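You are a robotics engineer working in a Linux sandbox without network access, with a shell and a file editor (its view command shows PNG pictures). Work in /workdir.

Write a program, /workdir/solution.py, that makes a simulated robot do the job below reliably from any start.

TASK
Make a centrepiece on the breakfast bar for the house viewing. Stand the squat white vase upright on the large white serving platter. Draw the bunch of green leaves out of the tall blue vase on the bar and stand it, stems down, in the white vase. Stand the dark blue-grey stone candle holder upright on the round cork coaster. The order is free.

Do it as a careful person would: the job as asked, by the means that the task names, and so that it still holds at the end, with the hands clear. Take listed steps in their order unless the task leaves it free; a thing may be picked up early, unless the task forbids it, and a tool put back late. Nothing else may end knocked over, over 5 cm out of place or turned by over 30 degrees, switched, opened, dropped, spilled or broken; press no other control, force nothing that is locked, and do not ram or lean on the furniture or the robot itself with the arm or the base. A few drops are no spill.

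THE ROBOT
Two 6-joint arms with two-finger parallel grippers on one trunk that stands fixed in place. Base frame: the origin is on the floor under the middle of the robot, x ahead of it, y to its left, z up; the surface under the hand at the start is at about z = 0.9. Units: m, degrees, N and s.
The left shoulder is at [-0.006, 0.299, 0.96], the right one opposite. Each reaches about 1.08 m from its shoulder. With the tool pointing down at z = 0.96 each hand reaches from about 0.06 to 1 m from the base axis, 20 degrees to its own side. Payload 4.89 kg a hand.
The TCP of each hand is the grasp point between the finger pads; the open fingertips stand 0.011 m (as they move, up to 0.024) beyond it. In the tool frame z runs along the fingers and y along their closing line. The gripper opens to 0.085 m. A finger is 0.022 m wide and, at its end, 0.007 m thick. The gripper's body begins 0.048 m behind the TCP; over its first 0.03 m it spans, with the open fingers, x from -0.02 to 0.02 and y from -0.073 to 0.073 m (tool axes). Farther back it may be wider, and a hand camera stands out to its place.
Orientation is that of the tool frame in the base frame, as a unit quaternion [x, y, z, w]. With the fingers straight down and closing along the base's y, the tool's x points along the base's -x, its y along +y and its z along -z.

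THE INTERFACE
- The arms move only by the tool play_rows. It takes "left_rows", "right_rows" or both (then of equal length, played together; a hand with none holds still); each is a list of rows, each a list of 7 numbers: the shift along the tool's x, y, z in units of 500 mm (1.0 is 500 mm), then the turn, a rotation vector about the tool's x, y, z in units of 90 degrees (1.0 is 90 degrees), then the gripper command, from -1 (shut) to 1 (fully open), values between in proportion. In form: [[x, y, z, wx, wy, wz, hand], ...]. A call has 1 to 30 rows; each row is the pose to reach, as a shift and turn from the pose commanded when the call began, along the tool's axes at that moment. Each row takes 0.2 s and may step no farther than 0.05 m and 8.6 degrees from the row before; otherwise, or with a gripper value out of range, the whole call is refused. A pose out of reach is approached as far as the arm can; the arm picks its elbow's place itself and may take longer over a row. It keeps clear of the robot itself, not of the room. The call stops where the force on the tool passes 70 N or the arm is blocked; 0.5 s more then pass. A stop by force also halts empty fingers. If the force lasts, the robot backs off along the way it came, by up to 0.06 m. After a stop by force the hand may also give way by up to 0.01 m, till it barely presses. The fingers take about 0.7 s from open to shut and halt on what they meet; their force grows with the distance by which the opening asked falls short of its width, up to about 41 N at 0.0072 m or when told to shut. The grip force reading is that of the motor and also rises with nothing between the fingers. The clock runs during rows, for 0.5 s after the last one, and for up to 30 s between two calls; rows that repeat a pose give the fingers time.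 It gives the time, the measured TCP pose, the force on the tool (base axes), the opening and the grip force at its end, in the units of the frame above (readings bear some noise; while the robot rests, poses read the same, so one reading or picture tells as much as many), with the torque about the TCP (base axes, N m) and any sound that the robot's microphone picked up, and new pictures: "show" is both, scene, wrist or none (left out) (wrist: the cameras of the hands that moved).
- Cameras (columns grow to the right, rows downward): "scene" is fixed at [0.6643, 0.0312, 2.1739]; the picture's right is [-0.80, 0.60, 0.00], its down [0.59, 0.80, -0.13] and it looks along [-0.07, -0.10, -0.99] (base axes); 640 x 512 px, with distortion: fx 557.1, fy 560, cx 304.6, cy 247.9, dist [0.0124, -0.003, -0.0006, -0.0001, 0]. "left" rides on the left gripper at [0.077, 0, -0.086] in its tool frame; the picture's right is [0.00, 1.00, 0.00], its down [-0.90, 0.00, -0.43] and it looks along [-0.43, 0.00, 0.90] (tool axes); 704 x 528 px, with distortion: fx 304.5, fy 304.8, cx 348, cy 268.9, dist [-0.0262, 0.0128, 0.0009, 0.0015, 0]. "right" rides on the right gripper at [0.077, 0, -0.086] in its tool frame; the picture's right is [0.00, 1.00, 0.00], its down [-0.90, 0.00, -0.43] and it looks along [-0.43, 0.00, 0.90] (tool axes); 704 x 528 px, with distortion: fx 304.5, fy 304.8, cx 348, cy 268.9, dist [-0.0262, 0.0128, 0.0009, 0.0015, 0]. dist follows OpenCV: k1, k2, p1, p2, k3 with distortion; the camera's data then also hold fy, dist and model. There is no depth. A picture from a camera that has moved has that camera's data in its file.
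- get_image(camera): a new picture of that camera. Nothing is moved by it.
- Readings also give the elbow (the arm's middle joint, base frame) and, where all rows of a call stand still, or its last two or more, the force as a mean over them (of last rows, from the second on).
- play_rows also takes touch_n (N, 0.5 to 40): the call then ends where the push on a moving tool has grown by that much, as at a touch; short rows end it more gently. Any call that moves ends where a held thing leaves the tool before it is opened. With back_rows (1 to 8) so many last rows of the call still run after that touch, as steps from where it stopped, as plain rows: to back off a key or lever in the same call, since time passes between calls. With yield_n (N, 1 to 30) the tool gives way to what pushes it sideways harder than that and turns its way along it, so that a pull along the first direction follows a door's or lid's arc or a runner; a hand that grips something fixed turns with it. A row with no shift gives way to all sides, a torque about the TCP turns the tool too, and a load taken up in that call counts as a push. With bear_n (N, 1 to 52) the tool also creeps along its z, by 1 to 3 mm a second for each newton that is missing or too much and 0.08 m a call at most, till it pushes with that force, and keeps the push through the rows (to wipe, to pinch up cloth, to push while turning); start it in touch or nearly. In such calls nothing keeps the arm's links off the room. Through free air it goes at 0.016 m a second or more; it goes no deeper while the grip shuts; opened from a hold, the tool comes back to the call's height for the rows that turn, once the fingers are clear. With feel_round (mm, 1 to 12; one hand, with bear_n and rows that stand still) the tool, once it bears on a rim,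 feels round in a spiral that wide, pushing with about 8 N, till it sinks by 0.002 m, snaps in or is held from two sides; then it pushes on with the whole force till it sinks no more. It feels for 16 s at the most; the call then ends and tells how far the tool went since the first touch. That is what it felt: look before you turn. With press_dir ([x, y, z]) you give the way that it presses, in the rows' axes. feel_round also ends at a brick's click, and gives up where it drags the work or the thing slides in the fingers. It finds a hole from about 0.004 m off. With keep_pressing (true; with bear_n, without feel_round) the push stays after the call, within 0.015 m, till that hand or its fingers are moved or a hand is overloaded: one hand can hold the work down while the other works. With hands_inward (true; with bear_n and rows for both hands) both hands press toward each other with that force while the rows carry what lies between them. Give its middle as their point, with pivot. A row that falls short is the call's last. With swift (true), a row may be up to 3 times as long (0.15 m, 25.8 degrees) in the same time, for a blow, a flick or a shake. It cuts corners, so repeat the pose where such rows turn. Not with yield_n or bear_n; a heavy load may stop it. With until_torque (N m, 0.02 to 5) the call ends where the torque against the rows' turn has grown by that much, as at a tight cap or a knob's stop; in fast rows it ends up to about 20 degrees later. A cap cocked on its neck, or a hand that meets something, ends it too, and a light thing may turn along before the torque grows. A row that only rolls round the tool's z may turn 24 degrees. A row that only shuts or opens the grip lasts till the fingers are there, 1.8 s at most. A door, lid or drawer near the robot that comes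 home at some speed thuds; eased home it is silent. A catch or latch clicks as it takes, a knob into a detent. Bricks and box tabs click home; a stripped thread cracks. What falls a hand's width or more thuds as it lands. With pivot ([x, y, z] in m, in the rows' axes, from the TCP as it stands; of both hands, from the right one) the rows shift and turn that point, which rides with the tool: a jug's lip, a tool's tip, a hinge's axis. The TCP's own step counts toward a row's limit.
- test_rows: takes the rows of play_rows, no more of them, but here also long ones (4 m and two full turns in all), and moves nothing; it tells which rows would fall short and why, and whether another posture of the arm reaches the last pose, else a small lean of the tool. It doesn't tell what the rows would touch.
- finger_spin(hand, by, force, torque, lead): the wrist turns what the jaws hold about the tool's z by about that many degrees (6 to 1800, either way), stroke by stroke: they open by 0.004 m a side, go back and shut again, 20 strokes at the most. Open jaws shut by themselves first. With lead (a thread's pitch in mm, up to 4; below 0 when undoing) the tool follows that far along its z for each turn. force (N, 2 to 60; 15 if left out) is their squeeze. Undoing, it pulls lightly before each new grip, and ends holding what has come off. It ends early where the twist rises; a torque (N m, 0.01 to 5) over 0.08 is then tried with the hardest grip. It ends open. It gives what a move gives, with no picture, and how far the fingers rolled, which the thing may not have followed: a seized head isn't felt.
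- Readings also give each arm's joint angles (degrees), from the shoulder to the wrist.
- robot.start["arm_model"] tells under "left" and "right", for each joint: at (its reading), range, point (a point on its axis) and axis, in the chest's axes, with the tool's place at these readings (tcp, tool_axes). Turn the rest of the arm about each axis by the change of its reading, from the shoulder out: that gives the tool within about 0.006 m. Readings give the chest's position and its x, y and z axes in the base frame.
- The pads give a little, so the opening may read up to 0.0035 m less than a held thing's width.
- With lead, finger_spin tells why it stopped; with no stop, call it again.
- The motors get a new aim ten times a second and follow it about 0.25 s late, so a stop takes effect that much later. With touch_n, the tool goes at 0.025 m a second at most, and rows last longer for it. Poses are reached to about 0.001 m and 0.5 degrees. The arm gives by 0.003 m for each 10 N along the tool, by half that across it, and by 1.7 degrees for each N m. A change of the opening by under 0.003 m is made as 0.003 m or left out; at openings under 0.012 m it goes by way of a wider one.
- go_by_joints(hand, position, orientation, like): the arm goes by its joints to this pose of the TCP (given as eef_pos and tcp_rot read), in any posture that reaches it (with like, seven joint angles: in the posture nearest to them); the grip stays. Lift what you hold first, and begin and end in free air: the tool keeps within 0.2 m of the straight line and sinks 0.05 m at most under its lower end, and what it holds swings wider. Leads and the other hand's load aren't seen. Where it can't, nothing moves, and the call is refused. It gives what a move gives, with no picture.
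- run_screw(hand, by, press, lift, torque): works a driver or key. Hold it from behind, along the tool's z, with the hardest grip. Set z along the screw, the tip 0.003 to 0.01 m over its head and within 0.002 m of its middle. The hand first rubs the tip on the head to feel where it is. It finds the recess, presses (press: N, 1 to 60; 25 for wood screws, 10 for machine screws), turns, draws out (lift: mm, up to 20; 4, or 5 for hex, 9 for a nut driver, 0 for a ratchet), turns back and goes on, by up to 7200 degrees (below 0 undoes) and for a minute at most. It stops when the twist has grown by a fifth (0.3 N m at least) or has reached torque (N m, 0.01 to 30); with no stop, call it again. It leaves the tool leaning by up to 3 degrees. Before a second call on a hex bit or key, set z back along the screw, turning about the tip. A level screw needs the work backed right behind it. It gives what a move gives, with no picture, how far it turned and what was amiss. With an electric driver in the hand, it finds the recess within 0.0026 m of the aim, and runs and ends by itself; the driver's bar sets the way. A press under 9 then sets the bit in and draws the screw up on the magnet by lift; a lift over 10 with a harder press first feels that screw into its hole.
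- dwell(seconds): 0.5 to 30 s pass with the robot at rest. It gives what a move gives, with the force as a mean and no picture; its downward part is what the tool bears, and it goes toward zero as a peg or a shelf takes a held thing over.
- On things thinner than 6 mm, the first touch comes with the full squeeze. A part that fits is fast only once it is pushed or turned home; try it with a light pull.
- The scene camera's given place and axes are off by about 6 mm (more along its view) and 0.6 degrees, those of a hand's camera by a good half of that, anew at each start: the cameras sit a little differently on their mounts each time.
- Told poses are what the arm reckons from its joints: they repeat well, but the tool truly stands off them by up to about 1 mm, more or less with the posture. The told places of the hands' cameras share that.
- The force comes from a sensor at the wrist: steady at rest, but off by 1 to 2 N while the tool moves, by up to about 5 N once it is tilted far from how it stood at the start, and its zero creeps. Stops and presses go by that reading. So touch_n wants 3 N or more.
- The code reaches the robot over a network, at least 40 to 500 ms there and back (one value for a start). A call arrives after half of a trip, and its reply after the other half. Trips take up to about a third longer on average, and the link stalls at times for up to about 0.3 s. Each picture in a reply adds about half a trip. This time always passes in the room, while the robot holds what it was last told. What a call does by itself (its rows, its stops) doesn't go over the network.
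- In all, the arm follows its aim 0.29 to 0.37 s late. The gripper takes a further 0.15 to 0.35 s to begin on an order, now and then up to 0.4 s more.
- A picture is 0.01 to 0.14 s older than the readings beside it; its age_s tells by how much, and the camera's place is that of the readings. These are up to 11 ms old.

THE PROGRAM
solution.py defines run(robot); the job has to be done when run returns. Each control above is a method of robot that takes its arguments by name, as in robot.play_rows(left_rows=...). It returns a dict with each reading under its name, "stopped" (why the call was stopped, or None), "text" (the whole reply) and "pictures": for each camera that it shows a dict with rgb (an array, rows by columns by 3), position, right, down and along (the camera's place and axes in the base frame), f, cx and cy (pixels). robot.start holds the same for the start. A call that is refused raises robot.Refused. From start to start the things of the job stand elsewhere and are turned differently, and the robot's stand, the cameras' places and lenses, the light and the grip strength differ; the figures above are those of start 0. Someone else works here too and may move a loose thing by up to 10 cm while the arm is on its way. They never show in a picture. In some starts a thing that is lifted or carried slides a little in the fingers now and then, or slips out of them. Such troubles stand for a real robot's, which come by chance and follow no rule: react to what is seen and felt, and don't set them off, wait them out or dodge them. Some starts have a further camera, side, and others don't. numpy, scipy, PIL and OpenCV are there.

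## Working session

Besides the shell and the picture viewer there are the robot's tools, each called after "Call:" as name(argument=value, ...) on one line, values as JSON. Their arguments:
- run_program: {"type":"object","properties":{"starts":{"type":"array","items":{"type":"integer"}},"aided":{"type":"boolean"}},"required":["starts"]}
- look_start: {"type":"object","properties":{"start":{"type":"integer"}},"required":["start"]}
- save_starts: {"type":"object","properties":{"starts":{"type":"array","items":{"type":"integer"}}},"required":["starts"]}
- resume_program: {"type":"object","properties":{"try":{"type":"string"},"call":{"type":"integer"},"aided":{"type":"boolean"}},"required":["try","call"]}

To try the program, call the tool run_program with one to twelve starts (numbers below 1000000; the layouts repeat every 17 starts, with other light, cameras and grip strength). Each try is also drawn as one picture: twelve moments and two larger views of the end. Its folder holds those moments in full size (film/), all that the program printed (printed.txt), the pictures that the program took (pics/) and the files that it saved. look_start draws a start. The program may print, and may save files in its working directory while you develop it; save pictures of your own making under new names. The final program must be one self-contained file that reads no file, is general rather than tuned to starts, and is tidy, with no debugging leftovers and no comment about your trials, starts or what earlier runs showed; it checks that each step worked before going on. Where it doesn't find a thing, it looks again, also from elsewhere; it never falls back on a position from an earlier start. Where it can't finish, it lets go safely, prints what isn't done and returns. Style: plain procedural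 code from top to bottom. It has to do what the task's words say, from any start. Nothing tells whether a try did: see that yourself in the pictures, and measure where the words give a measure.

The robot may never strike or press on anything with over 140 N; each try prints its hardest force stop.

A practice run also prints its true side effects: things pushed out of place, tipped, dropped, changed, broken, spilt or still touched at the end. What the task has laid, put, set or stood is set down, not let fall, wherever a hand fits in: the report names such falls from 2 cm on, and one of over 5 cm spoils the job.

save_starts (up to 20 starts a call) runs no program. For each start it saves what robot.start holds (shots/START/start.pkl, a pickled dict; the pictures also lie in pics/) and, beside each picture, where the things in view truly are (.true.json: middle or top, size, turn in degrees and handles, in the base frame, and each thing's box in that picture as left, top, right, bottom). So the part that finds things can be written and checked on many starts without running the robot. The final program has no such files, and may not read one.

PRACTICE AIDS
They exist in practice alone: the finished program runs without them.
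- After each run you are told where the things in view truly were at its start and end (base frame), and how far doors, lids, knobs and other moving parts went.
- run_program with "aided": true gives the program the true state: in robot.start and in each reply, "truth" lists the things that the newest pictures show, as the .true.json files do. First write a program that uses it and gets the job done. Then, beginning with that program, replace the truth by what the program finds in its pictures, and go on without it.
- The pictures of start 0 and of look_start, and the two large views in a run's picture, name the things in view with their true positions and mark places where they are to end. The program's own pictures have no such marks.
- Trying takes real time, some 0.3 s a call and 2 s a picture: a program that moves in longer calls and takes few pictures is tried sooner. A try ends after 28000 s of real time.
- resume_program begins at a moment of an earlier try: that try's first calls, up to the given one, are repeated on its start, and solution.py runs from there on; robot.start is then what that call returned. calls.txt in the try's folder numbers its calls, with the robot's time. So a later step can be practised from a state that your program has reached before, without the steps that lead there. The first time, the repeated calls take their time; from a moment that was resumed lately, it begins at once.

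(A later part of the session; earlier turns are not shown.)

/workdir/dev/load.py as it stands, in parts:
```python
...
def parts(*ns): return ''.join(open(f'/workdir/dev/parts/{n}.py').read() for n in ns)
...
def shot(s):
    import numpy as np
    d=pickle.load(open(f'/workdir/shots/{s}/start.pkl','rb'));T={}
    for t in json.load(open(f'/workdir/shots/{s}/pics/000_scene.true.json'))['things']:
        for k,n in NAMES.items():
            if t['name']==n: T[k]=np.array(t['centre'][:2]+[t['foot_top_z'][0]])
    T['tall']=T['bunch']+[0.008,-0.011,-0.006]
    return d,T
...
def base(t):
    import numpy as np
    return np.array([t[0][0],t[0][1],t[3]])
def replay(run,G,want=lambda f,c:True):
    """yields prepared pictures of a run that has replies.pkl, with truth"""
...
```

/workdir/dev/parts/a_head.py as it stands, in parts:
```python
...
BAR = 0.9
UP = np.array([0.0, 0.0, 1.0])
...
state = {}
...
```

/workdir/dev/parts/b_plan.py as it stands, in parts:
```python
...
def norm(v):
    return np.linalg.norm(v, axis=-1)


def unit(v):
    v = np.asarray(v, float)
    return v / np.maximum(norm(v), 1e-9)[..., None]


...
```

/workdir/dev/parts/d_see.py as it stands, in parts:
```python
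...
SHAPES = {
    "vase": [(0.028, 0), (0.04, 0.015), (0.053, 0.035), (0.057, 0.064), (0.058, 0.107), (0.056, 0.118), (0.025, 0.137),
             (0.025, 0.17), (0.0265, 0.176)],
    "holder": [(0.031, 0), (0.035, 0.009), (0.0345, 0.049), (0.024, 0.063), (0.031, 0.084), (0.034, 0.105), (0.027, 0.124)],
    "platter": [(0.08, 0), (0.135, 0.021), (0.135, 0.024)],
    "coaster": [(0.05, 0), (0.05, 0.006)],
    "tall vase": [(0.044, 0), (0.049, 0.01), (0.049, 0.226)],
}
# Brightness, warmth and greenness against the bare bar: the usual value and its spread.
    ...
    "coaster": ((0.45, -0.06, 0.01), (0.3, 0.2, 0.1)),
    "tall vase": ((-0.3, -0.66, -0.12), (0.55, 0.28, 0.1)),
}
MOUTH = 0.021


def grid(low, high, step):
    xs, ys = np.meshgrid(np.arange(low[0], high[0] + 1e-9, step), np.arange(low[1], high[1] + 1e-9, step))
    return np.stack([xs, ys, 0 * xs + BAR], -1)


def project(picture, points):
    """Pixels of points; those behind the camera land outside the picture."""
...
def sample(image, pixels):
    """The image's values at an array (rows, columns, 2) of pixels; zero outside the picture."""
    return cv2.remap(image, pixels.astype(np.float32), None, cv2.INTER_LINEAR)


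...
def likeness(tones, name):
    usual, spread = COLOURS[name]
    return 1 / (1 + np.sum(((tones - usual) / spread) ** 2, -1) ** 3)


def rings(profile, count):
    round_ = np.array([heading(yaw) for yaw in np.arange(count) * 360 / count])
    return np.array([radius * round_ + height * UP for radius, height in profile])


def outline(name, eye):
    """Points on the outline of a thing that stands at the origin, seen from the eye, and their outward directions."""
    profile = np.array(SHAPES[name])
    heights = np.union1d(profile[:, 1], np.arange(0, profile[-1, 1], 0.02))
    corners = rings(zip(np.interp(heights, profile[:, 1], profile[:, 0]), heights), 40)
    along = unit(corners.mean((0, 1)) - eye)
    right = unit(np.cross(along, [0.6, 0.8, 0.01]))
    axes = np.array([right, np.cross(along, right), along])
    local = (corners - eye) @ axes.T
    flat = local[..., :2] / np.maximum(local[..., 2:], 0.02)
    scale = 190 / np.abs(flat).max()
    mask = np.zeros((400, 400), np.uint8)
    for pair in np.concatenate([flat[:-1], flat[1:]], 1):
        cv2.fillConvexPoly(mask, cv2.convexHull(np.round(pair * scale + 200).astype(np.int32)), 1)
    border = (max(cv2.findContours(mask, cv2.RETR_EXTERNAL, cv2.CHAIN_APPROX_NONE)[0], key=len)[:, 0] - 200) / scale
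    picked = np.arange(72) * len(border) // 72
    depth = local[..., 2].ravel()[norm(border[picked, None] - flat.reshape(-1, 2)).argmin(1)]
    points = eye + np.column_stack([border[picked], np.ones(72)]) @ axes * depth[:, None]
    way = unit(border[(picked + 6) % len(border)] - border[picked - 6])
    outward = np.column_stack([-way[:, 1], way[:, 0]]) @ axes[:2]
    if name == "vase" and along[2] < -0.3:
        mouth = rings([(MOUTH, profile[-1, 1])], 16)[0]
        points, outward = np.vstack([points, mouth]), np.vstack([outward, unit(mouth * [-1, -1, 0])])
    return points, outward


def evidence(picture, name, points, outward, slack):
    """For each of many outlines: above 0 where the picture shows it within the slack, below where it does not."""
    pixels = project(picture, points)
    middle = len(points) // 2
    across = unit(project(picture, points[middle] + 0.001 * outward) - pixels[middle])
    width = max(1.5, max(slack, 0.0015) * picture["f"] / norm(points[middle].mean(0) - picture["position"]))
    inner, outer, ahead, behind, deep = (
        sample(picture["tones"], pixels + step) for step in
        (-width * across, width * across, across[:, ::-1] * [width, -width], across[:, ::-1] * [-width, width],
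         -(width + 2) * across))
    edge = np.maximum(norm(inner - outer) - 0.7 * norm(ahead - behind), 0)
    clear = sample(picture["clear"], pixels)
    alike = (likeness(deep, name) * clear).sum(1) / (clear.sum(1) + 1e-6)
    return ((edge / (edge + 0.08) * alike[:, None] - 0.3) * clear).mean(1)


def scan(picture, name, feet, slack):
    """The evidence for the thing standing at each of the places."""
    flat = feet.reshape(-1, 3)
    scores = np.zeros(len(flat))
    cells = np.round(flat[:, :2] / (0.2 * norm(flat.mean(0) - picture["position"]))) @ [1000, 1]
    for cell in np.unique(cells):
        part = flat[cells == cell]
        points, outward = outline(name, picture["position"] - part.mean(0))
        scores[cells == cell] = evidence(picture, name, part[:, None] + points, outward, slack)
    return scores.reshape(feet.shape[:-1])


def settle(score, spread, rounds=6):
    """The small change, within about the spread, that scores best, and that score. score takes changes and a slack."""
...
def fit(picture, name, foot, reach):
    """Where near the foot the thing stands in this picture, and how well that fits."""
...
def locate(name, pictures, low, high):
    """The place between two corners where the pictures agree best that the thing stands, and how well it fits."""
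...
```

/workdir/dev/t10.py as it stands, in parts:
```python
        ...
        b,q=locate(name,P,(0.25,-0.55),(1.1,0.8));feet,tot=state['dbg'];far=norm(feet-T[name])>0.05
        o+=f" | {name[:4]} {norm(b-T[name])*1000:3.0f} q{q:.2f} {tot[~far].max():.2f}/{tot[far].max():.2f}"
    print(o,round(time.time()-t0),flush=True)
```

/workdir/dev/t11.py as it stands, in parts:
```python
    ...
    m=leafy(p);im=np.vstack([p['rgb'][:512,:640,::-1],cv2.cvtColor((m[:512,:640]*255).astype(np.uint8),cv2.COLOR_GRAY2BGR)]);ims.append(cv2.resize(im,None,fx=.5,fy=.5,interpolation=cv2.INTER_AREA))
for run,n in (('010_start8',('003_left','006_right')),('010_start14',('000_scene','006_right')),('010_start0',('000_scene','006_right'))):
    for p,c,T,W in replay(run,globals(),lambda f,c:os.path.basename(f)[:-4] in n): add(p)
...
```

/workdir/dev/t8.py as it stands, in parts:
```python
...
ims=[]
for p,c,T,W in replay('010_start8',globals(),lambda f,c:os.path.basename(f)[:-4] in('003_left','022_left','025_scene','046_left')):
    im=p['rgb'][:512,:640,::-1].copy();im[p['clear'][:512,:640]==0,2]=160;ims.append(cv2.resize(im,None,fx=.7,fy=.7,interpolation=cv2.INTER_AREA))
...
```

View /workdir/dev/m.png

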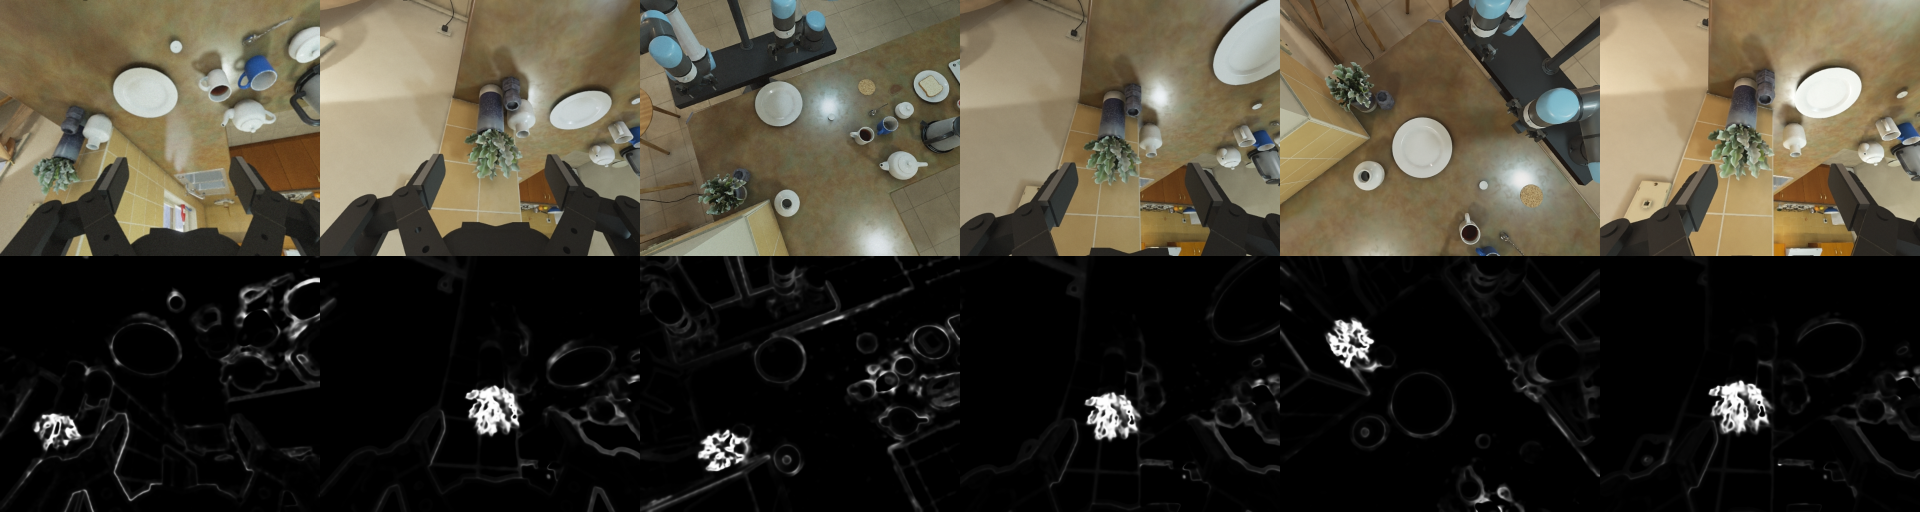

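```bash
cd /workdir && python3 - <<'E'
p='/workdir/dev/parts/d_see.py';s=open(p).read()
s=s.replace('''    "tall vase": [(0.044, 0), (0.049, 0.01), (0.049, 0.226)],
''','''    "tall vase": [(0.049, 0.04), (0.049, 0.226)],
    "stem": [(0.0065, 0), (0.0065, 0.09)],
''').replace('''(0.55, 0.28, 0.1)),
''','''(0.55, 0.28, 0.1)),
    "leaves": ((-0.15, -0.33, 0.07), (0.6, 0.22, 0.085)),
    "stem": ((-0.35, -0.2, 0.2), (0.6, 0.3, 0.14)),
    "wall": ((0.35, 0.15, 0.06), (0.55, 0.3, 0.12)),
''')
a=s.index('def outline');b=s.index('    profile = np.array(SHAPES')
s=s[:a]+'''def outline(name, eye, frame=np.eye(3)):
    """Points on the outline of a thing with its foot at the origin, seen from the eye, and the outline's directions."""
    if name == "wall":
        steps = np.arange(0.005, 0.25, 0.007)[:, None]
        return np.vstack([steps * [1, 0, 0], steps * [0, -1, 0]]), np.repeat([[1.0, 0, 0], [0, 1, 0]], len(steps), 0)
'''+s[b:]
s=s.replace("profile[:, 0]), heights), 40)\n","profile[:, 0]), heights), 40) @ frame.T\n")
a=s.index('    way = unit(border');b=s.index('def evidence')
s=s[:a]+'''    ways = unit(border[(picked + 6) % len(border)] - border[picked - 6]) @ axes[:2]
    if name == "vase" and along @ frame[:, 2] < -0.3:
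        mouth = rings([(MOUTH, profile[-1, 1])], 16)[0]
        points, ways = np.vstack([points, mouth @ frame.T]), np.vstack([ways, unit(np.cross(mouth, UP)) @ frame.T])
    return points, ways


'''+s[b:]
a=s.index('def evidence');b=s.index('    edge = np.maximum')
s=s[:a]+'''def evidence(picture, name, points, ways, slack):
    """For each of many outlines: above 0 where the picture shows it within the slack, below where it does not."""
    pixels = project(picture, points)
    middle = len(points) // 2
    along = unit(project(picture, points[middle] + 0.001 * ways) - pixels[middle])
    outward = along[:, ::-1] * [-1, 1]
    width = max(1.5, max(slack, 0.0015) * picture["f"] / norm(points[middle].mean(0) - picture["position"]))
    inner, outer, ahead, behind, deep = (sample(picture["tones"], pixels + step) for step in (
        -width * outward, width * outward, width * along, -width * along, -(width + 2) * outward))
'''+s[b:]
s=s.replace("points, outward = outline","points, ways = outline").replace("+ points, outward, slack","+ points, ways, slack")
s+='''

def find_foliage(pictures):
    """Where the middle of the foliage is, at any height, and how clearly it shows."""
    centres = np.vstack([grid(*BAR_AREA, 0.01) + height * UP for height in np.arange(0.05, 0.6, 0.015)])
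    total = 0
    for picture in pictures:
        light = picture["tones"][..., 0]
        rough = cv2.GaussianBlur(np.abs(light - cv2.GaussianBlur(light, (0, 0), 4)), (0, 0), 3)
        leafy = likeness(cv2.GaussianBlur(picture["tones"], (0, 0), 2), "leaves") * np.clip(rough / 0.03 - 0.6, 0, 1)
        blur = 0.05 * picture["f"] / norm(np.append(np.mean(BAR_AREA, 0), BAR + 0.2) - picture["position"])
        leafy = cv2.GaussianBlur((leafy * picture["clear"]).astype(np.float32), (0, 0), blur)
        total = total + np.sqrt(sample(leafy, project(picture, centres)))
    return centres.reshape(-1, 3)[total.argmax()], total.max()


def sight_stem(picture, middle):
    """Find the bare stem near an expected middle. Returns its foot and axis as seen square on, and how well it fits."""
    depth = unit((middle - picture["position"]) * [1, 1, 0])
    plane = np.array([np.cross(UP, depth), UP])
    shifts = grid((-0.15, -0.07), (0.15, 0.09), 0.005)[..., :2].reshape(-1, 2) @ plane
    best = (-np.inf,)
    for lean in np.radians(np.arange(-42, 43, 6)):
        frame = Rotation.from_rotvec(lean * depth).as_matrix()
        points, ways = outline("stem", picture["position"] - middle, frame)
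        scores = evidence(picture, "stem", (middle + shifts)[:, None] + points - 0.045 * frame[:, 2], ways, 0.003)
        if scores.max() > best[0]:
            best = scores.max(), middle + shifts[scores.argmax()], frame[:, 2], points - 0.045 * frame[:, 2], ways
    _, middle, axis, points, ways = best

    def moved(changes, points):
        turns = Rotation.from_rotvec(changes[:, 2:] * depth).as_matrix()
        return (middle + changes[:, :2] @ plane)[:, None] + np.einsum("nij,pj->npi", turns, points)

    change, quality = settle(lambda changes, slack: evidence(picture, "stem", moved(changes, points), ways, slack),
                             np.array([0.003, 0.006, 0.06]))
    foot, top = moved(change[None], np.array([-0.045 * axis, 0.045 * axis]))[0]
    return foot, unit(top - foot), quality
'''
s=s.replace("MOUTH = 0.021\n","MOUTH = 0.021\nBAR_AREA = (0.25, -0.55), (1.1, 0.8)\n")
open(p,'w').write(s)
E
cat > dev/t12.py <<'E'
import sys,os; sys.path.insert(0,'/workdir/dev')
from load import *
exec(parts('a_head','b_plan','c_move','d_see'))
ims=[]
for run in ['010_start0','010_start1','010_start8','010_start14','008_start0','008_start1','008_start8']:
    A=list(replay(run,globals(),lambda f,c:c in(3,5,6) or c>55));P=[a[0] for a in A[:3]];T=A[0][2];tall=base(T['bunch'])+[0.008,-0.011,-0.006]
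    f,q=find_foliage(P);state['fits']=[];b,qb=locate('tall vase',P,f[:2]-0.04,f[:2]+0.04)
    o=f"{run} leaves {((f-tall)*1000).round()} {q:.2f} tall {((b-tall)*1000).round()[:2]} {[round(x[1],2) for x in state['fits']]}"
    state['fits']=[];w,qw=locate('wall',P,*BAR_AREA);feet,tot=state['dbg'];W=tall+[0.077,0.156,0];far=norm(feet-W)>0.04
    print(o,'wall',((w-W)*1000).round()[:2],[round(x[1],2) for x in state['fits']],f"{tot[~far].max():.2f}/{tot[far].max():.2f}")
    if run[:3]=='010' and run!='010_start1':
        for p,c,T,_ in [a for a in A if a[0]['name']=='left'][-2:]:
            foot,axis,q=sight_stem(p,base(T['vase'])+0.27*UP);px=project(p,np.array([foot+t*axis for t in np.linspace(0,0.09,7)]))
            v,qv=fit(p,'vase',base(T['vase']),0.005)
            print('   stem',foot.round(3),axis.round(2),round(q,2),np.median(sample(p['tones'],px[None])[0],0).round(2),'vase',((v-base(T['vase']))*1000).round(),round(qv,2))
            im=p['rgb'][:,:,::-1].copy()
            for u in px: cv2.circle(im,tuple(u.round().astype(int).tolist()),1,(0,0,255),-1)
            ims.append(im[120:440,200:500])
cv2.imwrite('dev/m.png',np.hstack(ims))
E
time python3 dev/t12.py | sed 's/np.float64//g'
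```

```text
010_start0 leaves [ -8.   1. 275.] 2.10 tall [ 8. -6.] [(0.02), (-0.16), (-0.23)] wall [ 165. -227.] [(0.07), (-0.21), (0.34)] -0.26/0.04
   stem [ 0.674 -0.06   1.145] [0.04 0.06 1.  ] 0.51 [-0.26 -0.34  0.16] vase [-0. -3.  0.] 0.32
   stem [ 0.681 -0.056  1.144] [ 0.03 -0.01  1.  ] 0.49 [-0.27 -0.26  0.18] vase [ 0. -1.  0.] 0.34
010_start1 leaves [-18.   1. 290.] 2.18 tall [20. -1.] [(-0.0), (-0.11), (-0.28)] wall [-569. -307.] [(0.0), (0.0), (0.03)] -0.10/0.01
010_start8 leaves [  2.   1. 275.] 2.15 tall [19.  2.] [(-0.05), (-0.14), (-0.2)] wall [ 204. -238.] [(-0.06), (-0.11), (0.4)] -0.33/0.14
   stem [0.709 0.129 1.144] [0.04 0.07 1.  ] 0.49 [-0.15 -0.34  0.16] vase [2. 3. 0.] 0.31
   stem [0.728 0.123 1.142] [-0.02  0.    1.  ] 0.44 [-0.25 -0.29  0.18] vase [2. 1. 0.] 0.35
010_start14 leaves [ -8.  -9. 290.] 2.09 tall [-1. -4.] [(0.03), (-0.15), (-0.25)] wall [-633. -339.] [(0.0), (0.0), (-0.09)] -0.26/-0.11
   stem [0.426 0.033 1.165] [0.02 0.11 0.99] 0.48 [-0.28 -0.31  0.14] vase [-6. -4.  0.] 0.32
   stem [0.426 0.043 1.142] [0.06 0.01 1.  ] 0.44 [-0.22 -0.32  0.17] vase [-7.  3.  0.] 0.35
008_start0 leaves [ -8.   1. 275.] 2.10 tall [ 8. -6.] [(0.02), (-0.17), (-0.23)] wall [ 165. -227.] [(0.07), (-0.21), (0.34)] -0.26/0.04
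008_start1 leaves [-18.   1. 290.] 2.19 tall [21. -1.] [(-0.0), (-0.11), (-0.28)] wall [-569. -307.] [(0.0), (0.0), (0.03)] -0.11/0.01
008_start8 leaves [  2.   1. 275.] 2.15 tall [17. -1.] [(-0.05), (-0.14), (-0.2)] wall [ 204. -238.] [(-0.09), (-0.11), (0.4)] -0.33/0.11
real	0m12.315s
user	0m12.082s
sys	0m0.748s
```

View /workdir/dev/m.png

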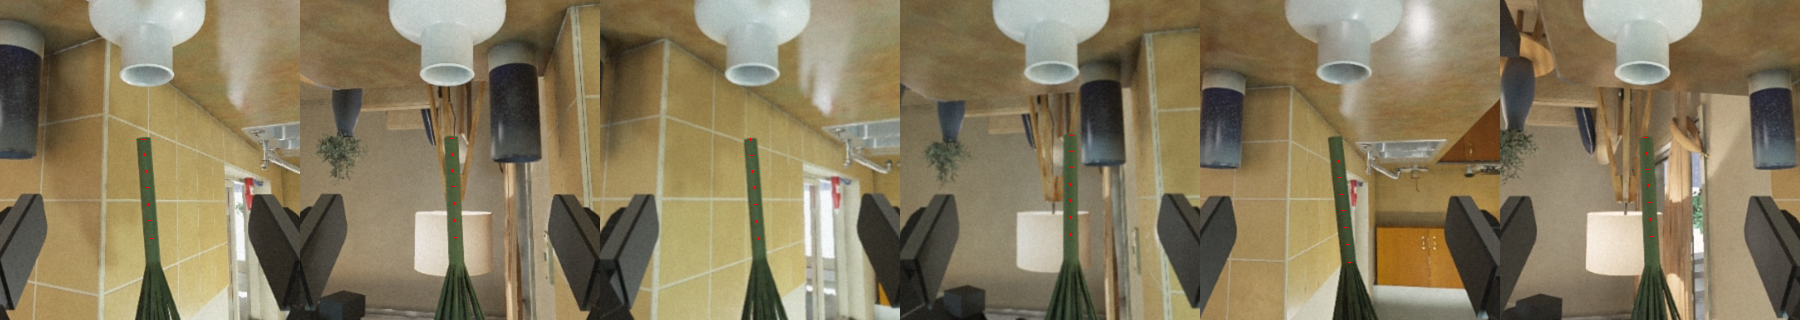

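```bash
cd /workdir && cat > dev/t13.py <<'E'
import sys,os; sys.path.insert(0,'/workdir/dev')
from load import *
exec(parts('a_head','b_plan','c_move','d_see'))
ims=[]
for run in ['010_start1','010_start8']:
    A=list(replay(run,globals(),lambda f,c:c in(3,5,6)));T=A[0][2];tall=base(T['bunch'])+[0.008,-0.011,-0.006];W=tall+[0.077,0.156,0]
    for p,*_ in A:
        im=cv2.resize(p['rgb'][:,:,::-1],None,fx=2,fy=2,interpolation=cv2.INTER_CUBIC)
        for n,b in(('tall vase',tall),('wall',W)):
            pts,w=outline(n,p['position']-b)
            for u in project(p,b+pts)*2+.5: cv2.circle(im,tuple(u.round().astype(int).tolist()),1,(0,0,255),-1)
        c=(project(p,tall+[0.1,0.08,0.08])*2).astype(int);ims.append(cv2.warpAffine(im,np.array([[1.,0,320-c[0]],[0,1,240-c[1]]]),(640,480)))
        f=lambda P:np.median(sample(p['tones'],project(p,P)[None])[0],0).round(2)
        st=np.arange(0.03,0.25,0.007)[:,None]
        print(p['name'],'left face',f(W+st*[1,0,0]+0.02*UP),'front',f(W+st*[0,-1,0]+0.02*UP),'bar',f(W+st*[1,0,0]+[0,0.02,0]))
cv2.imwrite('dev/m.png',np.vstack([np.hstack(ims[:3]),np.hstack(ims[3:])]))
E
python3 dev/t13.py
```

```text
left left face [-0.    0.04  0.04] front [-0.43 -0.1  -0.01] bar [-0.08  0.11  0.04]
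right left face [0.1  0.04 0.03] front [-0.32 -0.28 -0.08] bar [ 0.13 -0.03  0.02]
scene left face [-0.09  0.09  0.03] front [-0.   -0.    0.02] bar [0.07 0.06 0.03]
left left face [0.19 0.04 0.05] front [ 0.66 -0.53 -0.07] bar [0.01 0.07 0.04]
right left face [-0.16 -0.28 -0.01] front [-0.42 -0.38 -0.11] bar [-0.07 -0.29 -0.02]
scene left face [-0.1   0.06  0.05] front [-0.62 -0.15 -0.01] bar [0.04 0.07 0.05]
```

View /workdir/dev/m.png

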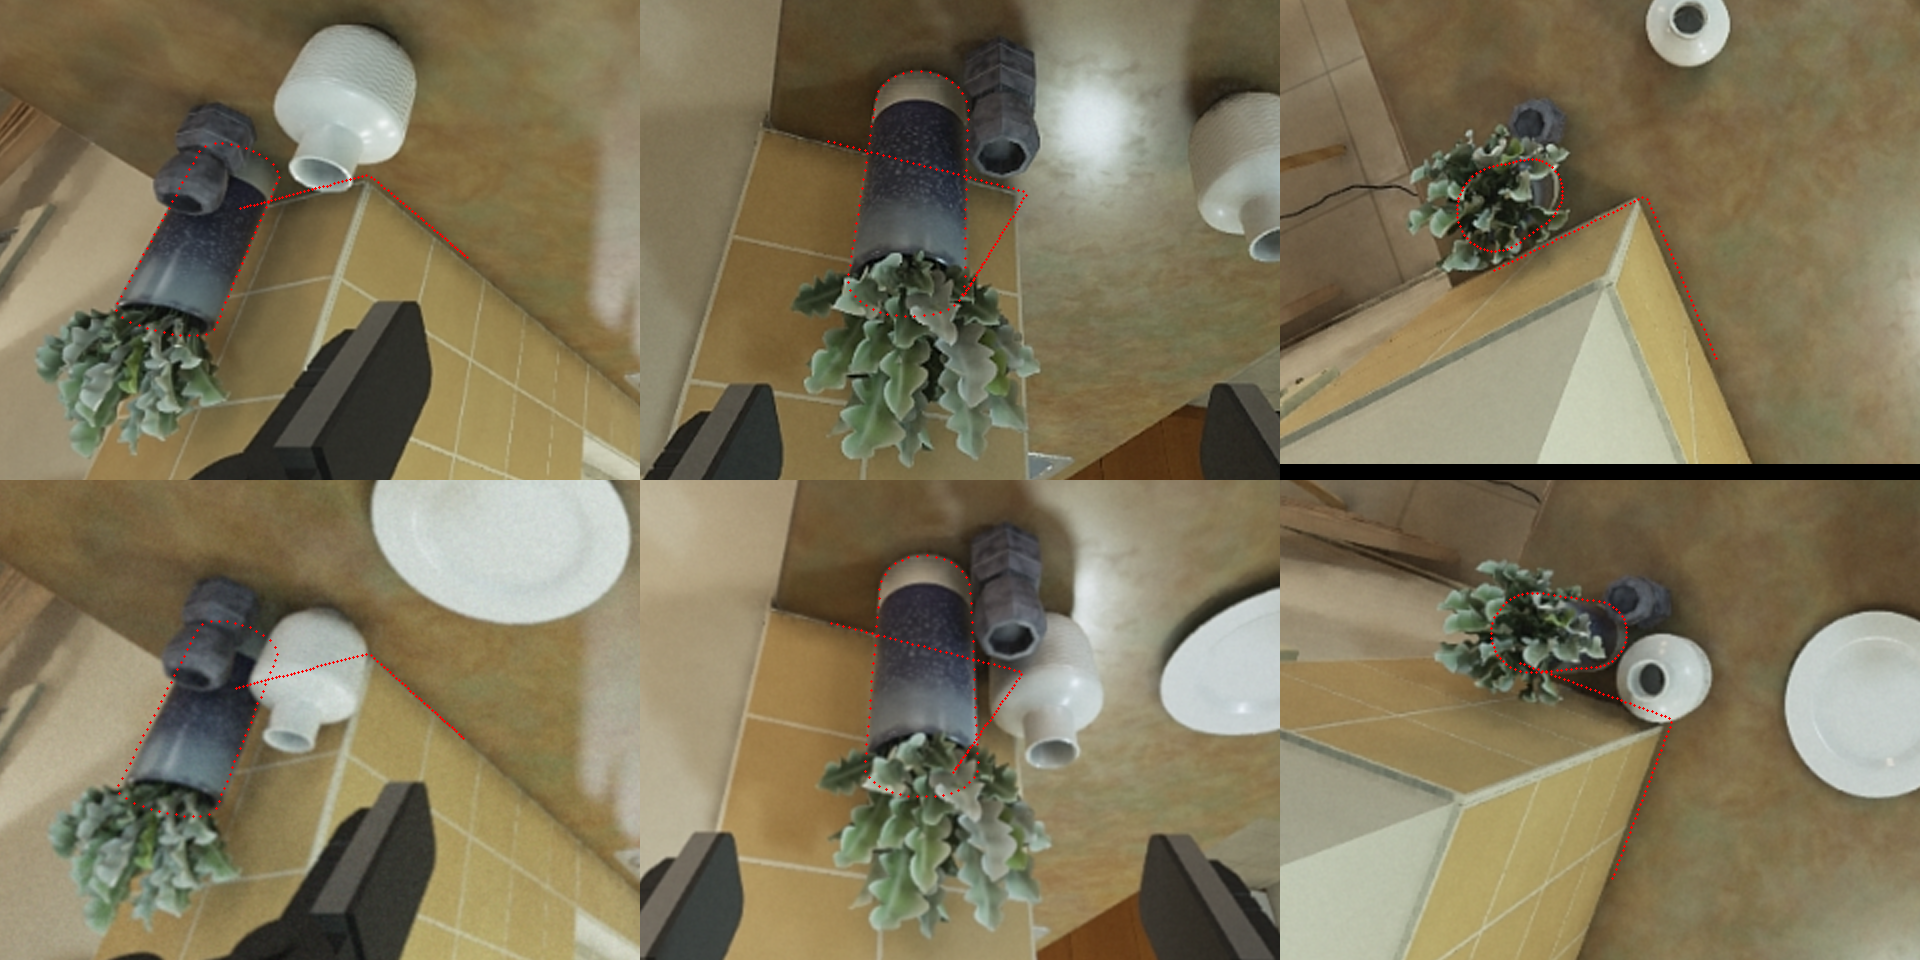

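```bash
cd /workdir && python3 - <<'E'
p='/workdir/dev/parts/d_see.py';s=open(p).read()
s=s.replace("np.arange(0, profile[-1, 1], 0.02)","np.arange(profile[0, 1], profile[-1, 1], 0.02)")
s=s.replace("(0.0065, 0.09)]","(0.0065, 0.115)]").replace("0.045 * frame","0.0575 * frame").replace("[-0.045 * axis, 0.045 * axis]","[-0.0575 * axis, 0.0575 * axis]")
s=s.replace('"stem": ((-0.35, -0.2, 0.2), (0.6, 0.3, 0.14))','"stem": ((-0.25, -0.3, 0.18), (0.6, 0.3, 0.13))')
a=s.index('        steps = np.arange(0.005');b=s.index('    profile = np.array(SHAPES')
s=s[:a]+'''        faces = [(side, way) for side, way, toward in (([0, -0.006, 0], -UP, -eye[0]), ([0.006, 0, 0], UP, eye[1])) if toward > 0.05]
        faces = faces or [([0, 0, 0], UP)]
        heights = np.arange(0.03, 0.36, 0.01)[:, None]
        return np.vstack([side + heights * UP for side, _ in faces]), np.repeat([way for _, way in faces], len(heights), 0)
'''+s[b:]
s=s.replace('"wall": ((0.35, 0.15, 0.06), (0.55, 0.3, 0.12))','"wall": ((0.3, 0.12, 0.06), (0.55, 0.25, 0.12))')
open(p,'w').write(s)
E
cat > dev/t14.py <<'E'
import sys,os; sys.path.insert(0,'/workdir/dev')
from load import *
exec(parts('a_head','b_plan','c_move','d_see'))
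for run in ['010_start0','010_start1','010_start8','010_start14']:
    A=list(replay(run,globals(),lambda f,c:c in(3,5,6)));P=[a[0] for a in A[:3]];T=A[0][2];tall=base(T['bunch'])+[0.008,-0.011,-0.006]
    f,q=find_foliage(P);state['fits']=[];b,qb=locate('tall vase',P,f[:2]-0.04,f[:2]+0.04)
    o=f"{run} tall {((b-tall)*1000).round()[:2]} {[round(x[1],2) for x in state['fits']]}"
    state['fits']=[];w,qw=locate('wall',P,*BAR_AREA);feet,tot=state['dbg'];W=tall+[0.077,0.156,0];far=norm(feet-W)>0.04
    print(o,'wall',((w-W)*1000).round()[:2],[round(x[1],2) for x in state['fits']],f"{tot[~far].max():.2f}/{tot[far].max():.2f}")
    if run[-1] in '18':
      for p in P:
        f=lambda P:np.median(sample(p['tones'],project(p,P)[None])[0],0).round(2)
        st=np.arange(0.05,0.35,0.01)[:,None]*UP
        print('   ',p['name'],'left',f(W+st+[0.04,0,0]),'front',f(W+st+[0,-0.03,0]),'line',f(W+st),'tall',*[f(tall+h*UP+0.04*unit(np.cross(UP,tall-p['position']))*np.array([[-1],[-.9],[0]])) for h in(0.08,0.2)])
E
python3 dev/t14.py | sed 's/np.float64//g'
```

```text
010_start0 tall [-7.  2.] [(0.04), (-0.14), (-0.22)] wall [14. -8.] [(0.36), (0.21), (0.46)] 0.86/0.61
010_start1 tall [-1. -1.] [(0.02), (-0.12), (-0.27)] wall [  7. -13.] [(0.31), (0.1), (0.05)] 0.80/0.46
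    left left [0.17 0.03 0.05] front [0.08 0.05 0.03] line [ 0.39 -0.28 -0.02] tall [-0.86 -0.62 -0.11] [ 0.23 -0.52 -0.07]
    right left [ 0.34 -0.2  -0.02] front [ 0.14 -0.04  0.02] line [ 0.24 -0.2  -0.01] tall [-0.6  -0.45 -0.13] [-0.45 -0.4  -0.09]
    scene left [0.18 0.13 0.06] front [0.23 0.09 0.04] line [ 0.23 -0.07  0.02] tall [-0.79 -0.28  0.07] [-0.93 -0.27  0.12]
010_start8 tall [ 10. -10.] [(-0.01), (-0.14), (-0.2)] wall [ 91. -98.] [(0.07), (-0.12), (0.34)] 0.08/0.21
    left left [ 0.3  -0.03  0.05] front [ 0.24 -0.02  0.03] line [ 0.47 -0.28 -0.02] tall [-0.42 -0.61 -0.11] [ 0.2  -0.53 -0.07]
    right left [ 0.14 -0.25 -0.01] front [ 0.06 -0.26  0.02] line [ 0.14 -0.19 -0.01] tall [-0.62 -0.42 -0.14] [-0.51 -0.42 -0.08]
    scene left [0.45 0.04 0.07] front [ 0.24 -0.    0.03] line [ 0.38 -0.24 -0.  ] tall [-0.06 -0.47 -0.05] [-0.28 -0.49  0.03]
010_start14 tall [-11.  -3.] [(0.08), (-0.12), (-0.25)] wall [ -3. -44.] [(0.14), (0.09), (0.42)] 0.36/0.29
```

```bash
cd /workdir && cat > dev/t15.py <<'E'
import sys,os; sys.path.insert(0,'/workdir/dev')
from load import *
exec(parts('a_head','b_plan','c_move','d_see').replace("    return ((edge /","    state['e']=(edge,likeness(deep,name),deep,clear)\n    return ((edge /"))
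np.set_printoptions(linewidth=200,precision=1,suppress=True)
A=list(replay('010_start1',globals(),lambda f,c:c in(5,46)));T=A[0][2];tall=base(T['bunch'])+[0.008,-0.011,-0.006]
for p,*_ in A:
    pts,w=outline('tall vase',p['position']-tall);print(evidence(p,'tall vase',(tall+pts)[None],w,0.004));e,l,d,c=state['e'];print(pts[::3,2]*10);print(e[0,::3]);print(l[0,::3]);print(d[0,::3].T)
E
python3 dev/t15.py
```

```text
[-0.1]
[2.3 2.  1.8 1.6 1.2 0.8 0.4 0.4 0.4 0.4 0.4 0.4 0.4 1.  1.2 1.4 1.8 2.  2.3 2.3 2.3 2.3 2.3 2.3]
[0.3 0.  0.5 0.5 0.5 0.3 0.1 0.5 0.4 0.8 0.7 0.5 0.5 0.3 0.4 0.5 0.5 0.4 0.  0.1 0.2 0.  0.1 0.2]
[0.  0.  0.4 1.  1.  0.5 0.1 0.1 0.3 0.2 0.3 0.1 0.2 0.2 0.3 0.5 0.3 0.3 0.  0.  0.  0.  0.1 0. ]
[[-0.6 -0.6  0.1 -0.1 -0.4 -0.7 -0.8 -1.  -0.8 -0.7 -0.7 -0.7 -0.6 -0.6 -0.4 -0.3 -0.1 -0.2  0.1 -0.1 -0.1 -0.4  0.1 -0.1]
 [-0.3 -0.2 -0.6 -0.7 -0.7 -0.5 -0.3 -0.4 -0.6 -0.6 -0.5 -0.4 -0.4 -0.4 -0.4 -0.4 -0.4 -0.4 -0.4 -0.4 -0.3 -0.4 -0.4 -0.3]
 [ 0.1  0.1 -0.1 -0.1 -0.1 -0.1 -0.1 -0.1 -0.2 -0.2 -0.2 -0.2 -0.2 -0.1 -0.1 -0.1 -0.1 -0.1  0.   0.1  0.   0.1 -0.  -0. ]]
[0.]
[2.3 2.  1.8 1.6 1.4 1.  0.8 0.4 0.4 0.4 0.4 0.4 0.6 1.  1.2 1.6 1.8 2.  2.2 2.3 2.3 2.3 2.3 2.3]
[0.2 0.5 0.5 0.4 0.4 0.3 0.3 0.1 0.1 0.  0.5 0.3 0.4 0.4 0.6 0.7 0.4 0.4 0.4 0.1 0.  0.  0.3 0. ]
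[0.2 0.2 0.5 1.  0.9 0.4 0.8 0.8 0.9 1.  0.4 0.6 0.6 0.7 0.9 1.  0.6 0.3 0.7 0.  0.  0.  0.  0. ]
[[-0.3  0.2  0.1 -0.1 -0.3 -0.2 -0.4 -0.3 -0.1 -0.3 -0.6 -0.5 -0.5 -0.5 -0.3 -0.3  0.   0.1 -0.4  0.  -1.1 -1.2 -0.7 -0.7]
 [-0.3 -0.6 -0.6 -0.6 -0.5 -0.4 -0.4 -0.4 -0.5 -0.5 -0.5 -0.4 -0.4 -0.4 -0.5 -0.5 -0.5 -0.5 -0.4 -0.5 -0.4 -0.4 -0.2 -0.2]
 [-0.1 -0.  -0.1 -0.1 -0.1 -0.1 -0.1 -0.1 -0.1 -0.1 -0.2 -0.1 -0.2 -0.1 -0.1 -0.1 -0.1 -0.1 -0.1  0.1  0.  -0.   0.1  0.2]]
```

```bash
cd /workdir && cat > dev/t11.py <<'E'
import sys,os; sys.path.insert(0,'/workdir/dev')
from load import *
exec(parts('a_head','b_plan','c_move','d_see'))
def ridge(p):
    t=p['tones'];v=t[...,0]-1.5*t[...,1]
    r=cv2.morphologyEx(v,cv2.MORPH_TOPHAT,np.ones((11,11),np.uint8));return r/(r+0.25)
ims=[]
def add(p,W):
    m=ridge(p);im=np.hstack([p['rgb'][:,:,::-1],cv2.cvtColor((m*255).astype(np.uint8),cv2.COLOR_GRAY2BGR)]);c=project(p,W+[0.05,0,0.08]).astype(int);w=p['rgb'].shape[1]
    f=lambda i:cv2.warpAffine(i,np.array([[1.,0,160-c[0]],[0,1,160-c[1]]]),(320,320));ims.append(np.vstack([f(im[:,:w].copy()),f(im[:,w:].copy())]))
for run,n in (('010_start8',('003_left','006_right','000_scene')),('010_start14',('000_scene','003_left','006_right'))):
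    for p,c,T,W in replay(run,globals(),lambda f,c:os.path.basename(f)[:-4] in n): add(p,base(T['bunch'])+[0.085,0.145,0])
cv2.imwrite('dev/m.png',np.hstack(ims))
E
python3 dev/t11.py
```

```text
(no output)
```

View /workdir/dev/m.png

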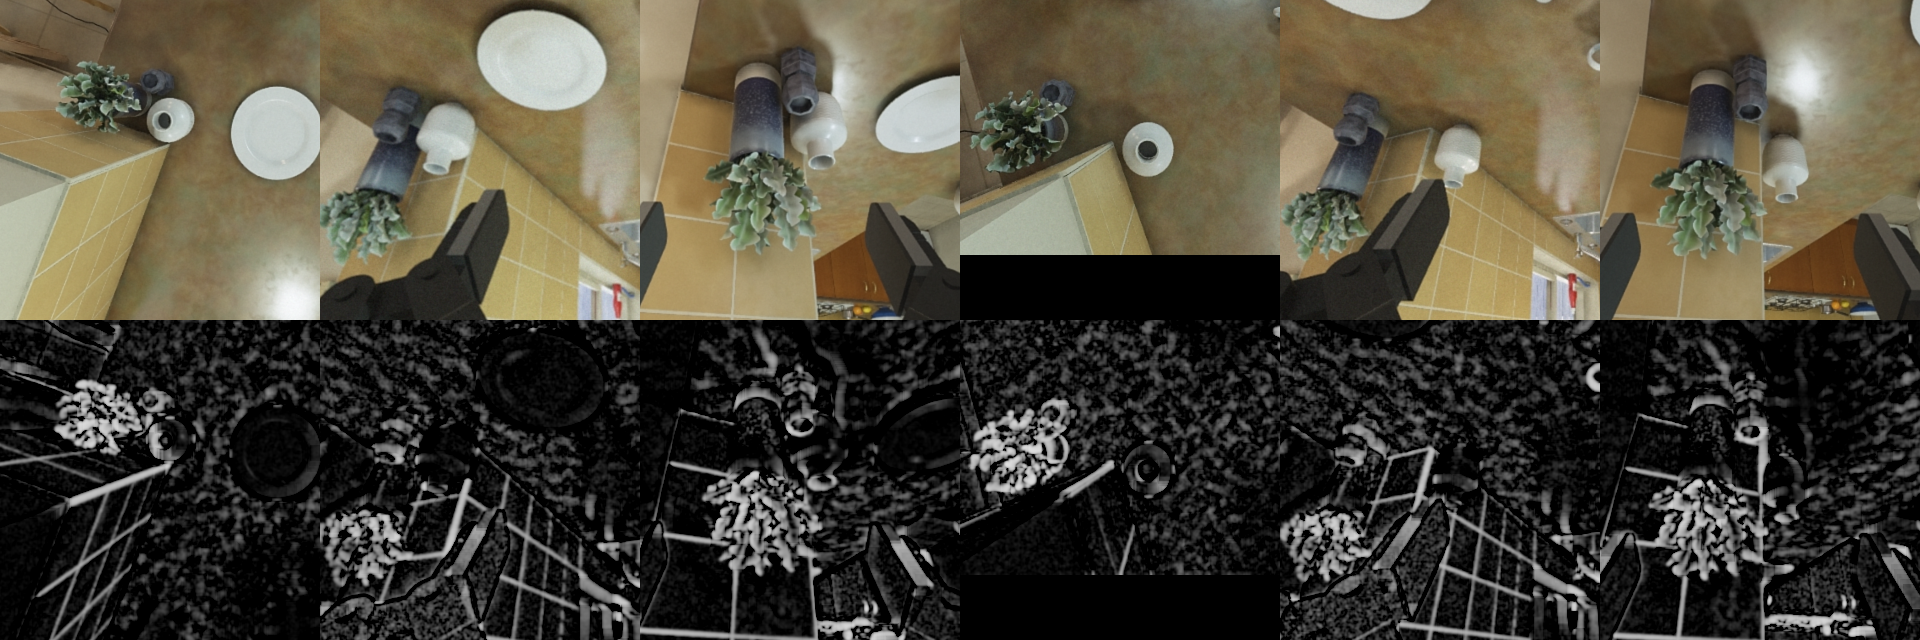

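```bash
cd /workdir; ls; ls dev dev/parts
```

```text
dev
pics
runs
shots
solution.py
start0
dev:
e1.py
e2.py
e3.py
ids.py
lg.sh
lib0.py
lib_dev.py
load.py
m.png
m0.png
m1.png
m2.png
mont.py
o.txt
o2.txt
parts
sweep.py
t1.py
t10.py
t11.py
t12.py
t13.py
t14.py
t15.py
t2.py
t3.py
t4.py
t5.py
t6.py
t7.py
t8.py
t9.py
tab.py
yaws.py

dev/parts:
a_head.py
b_plan.py
c_move.py
d_see.py
x_aided.py
z_wrap.py
```

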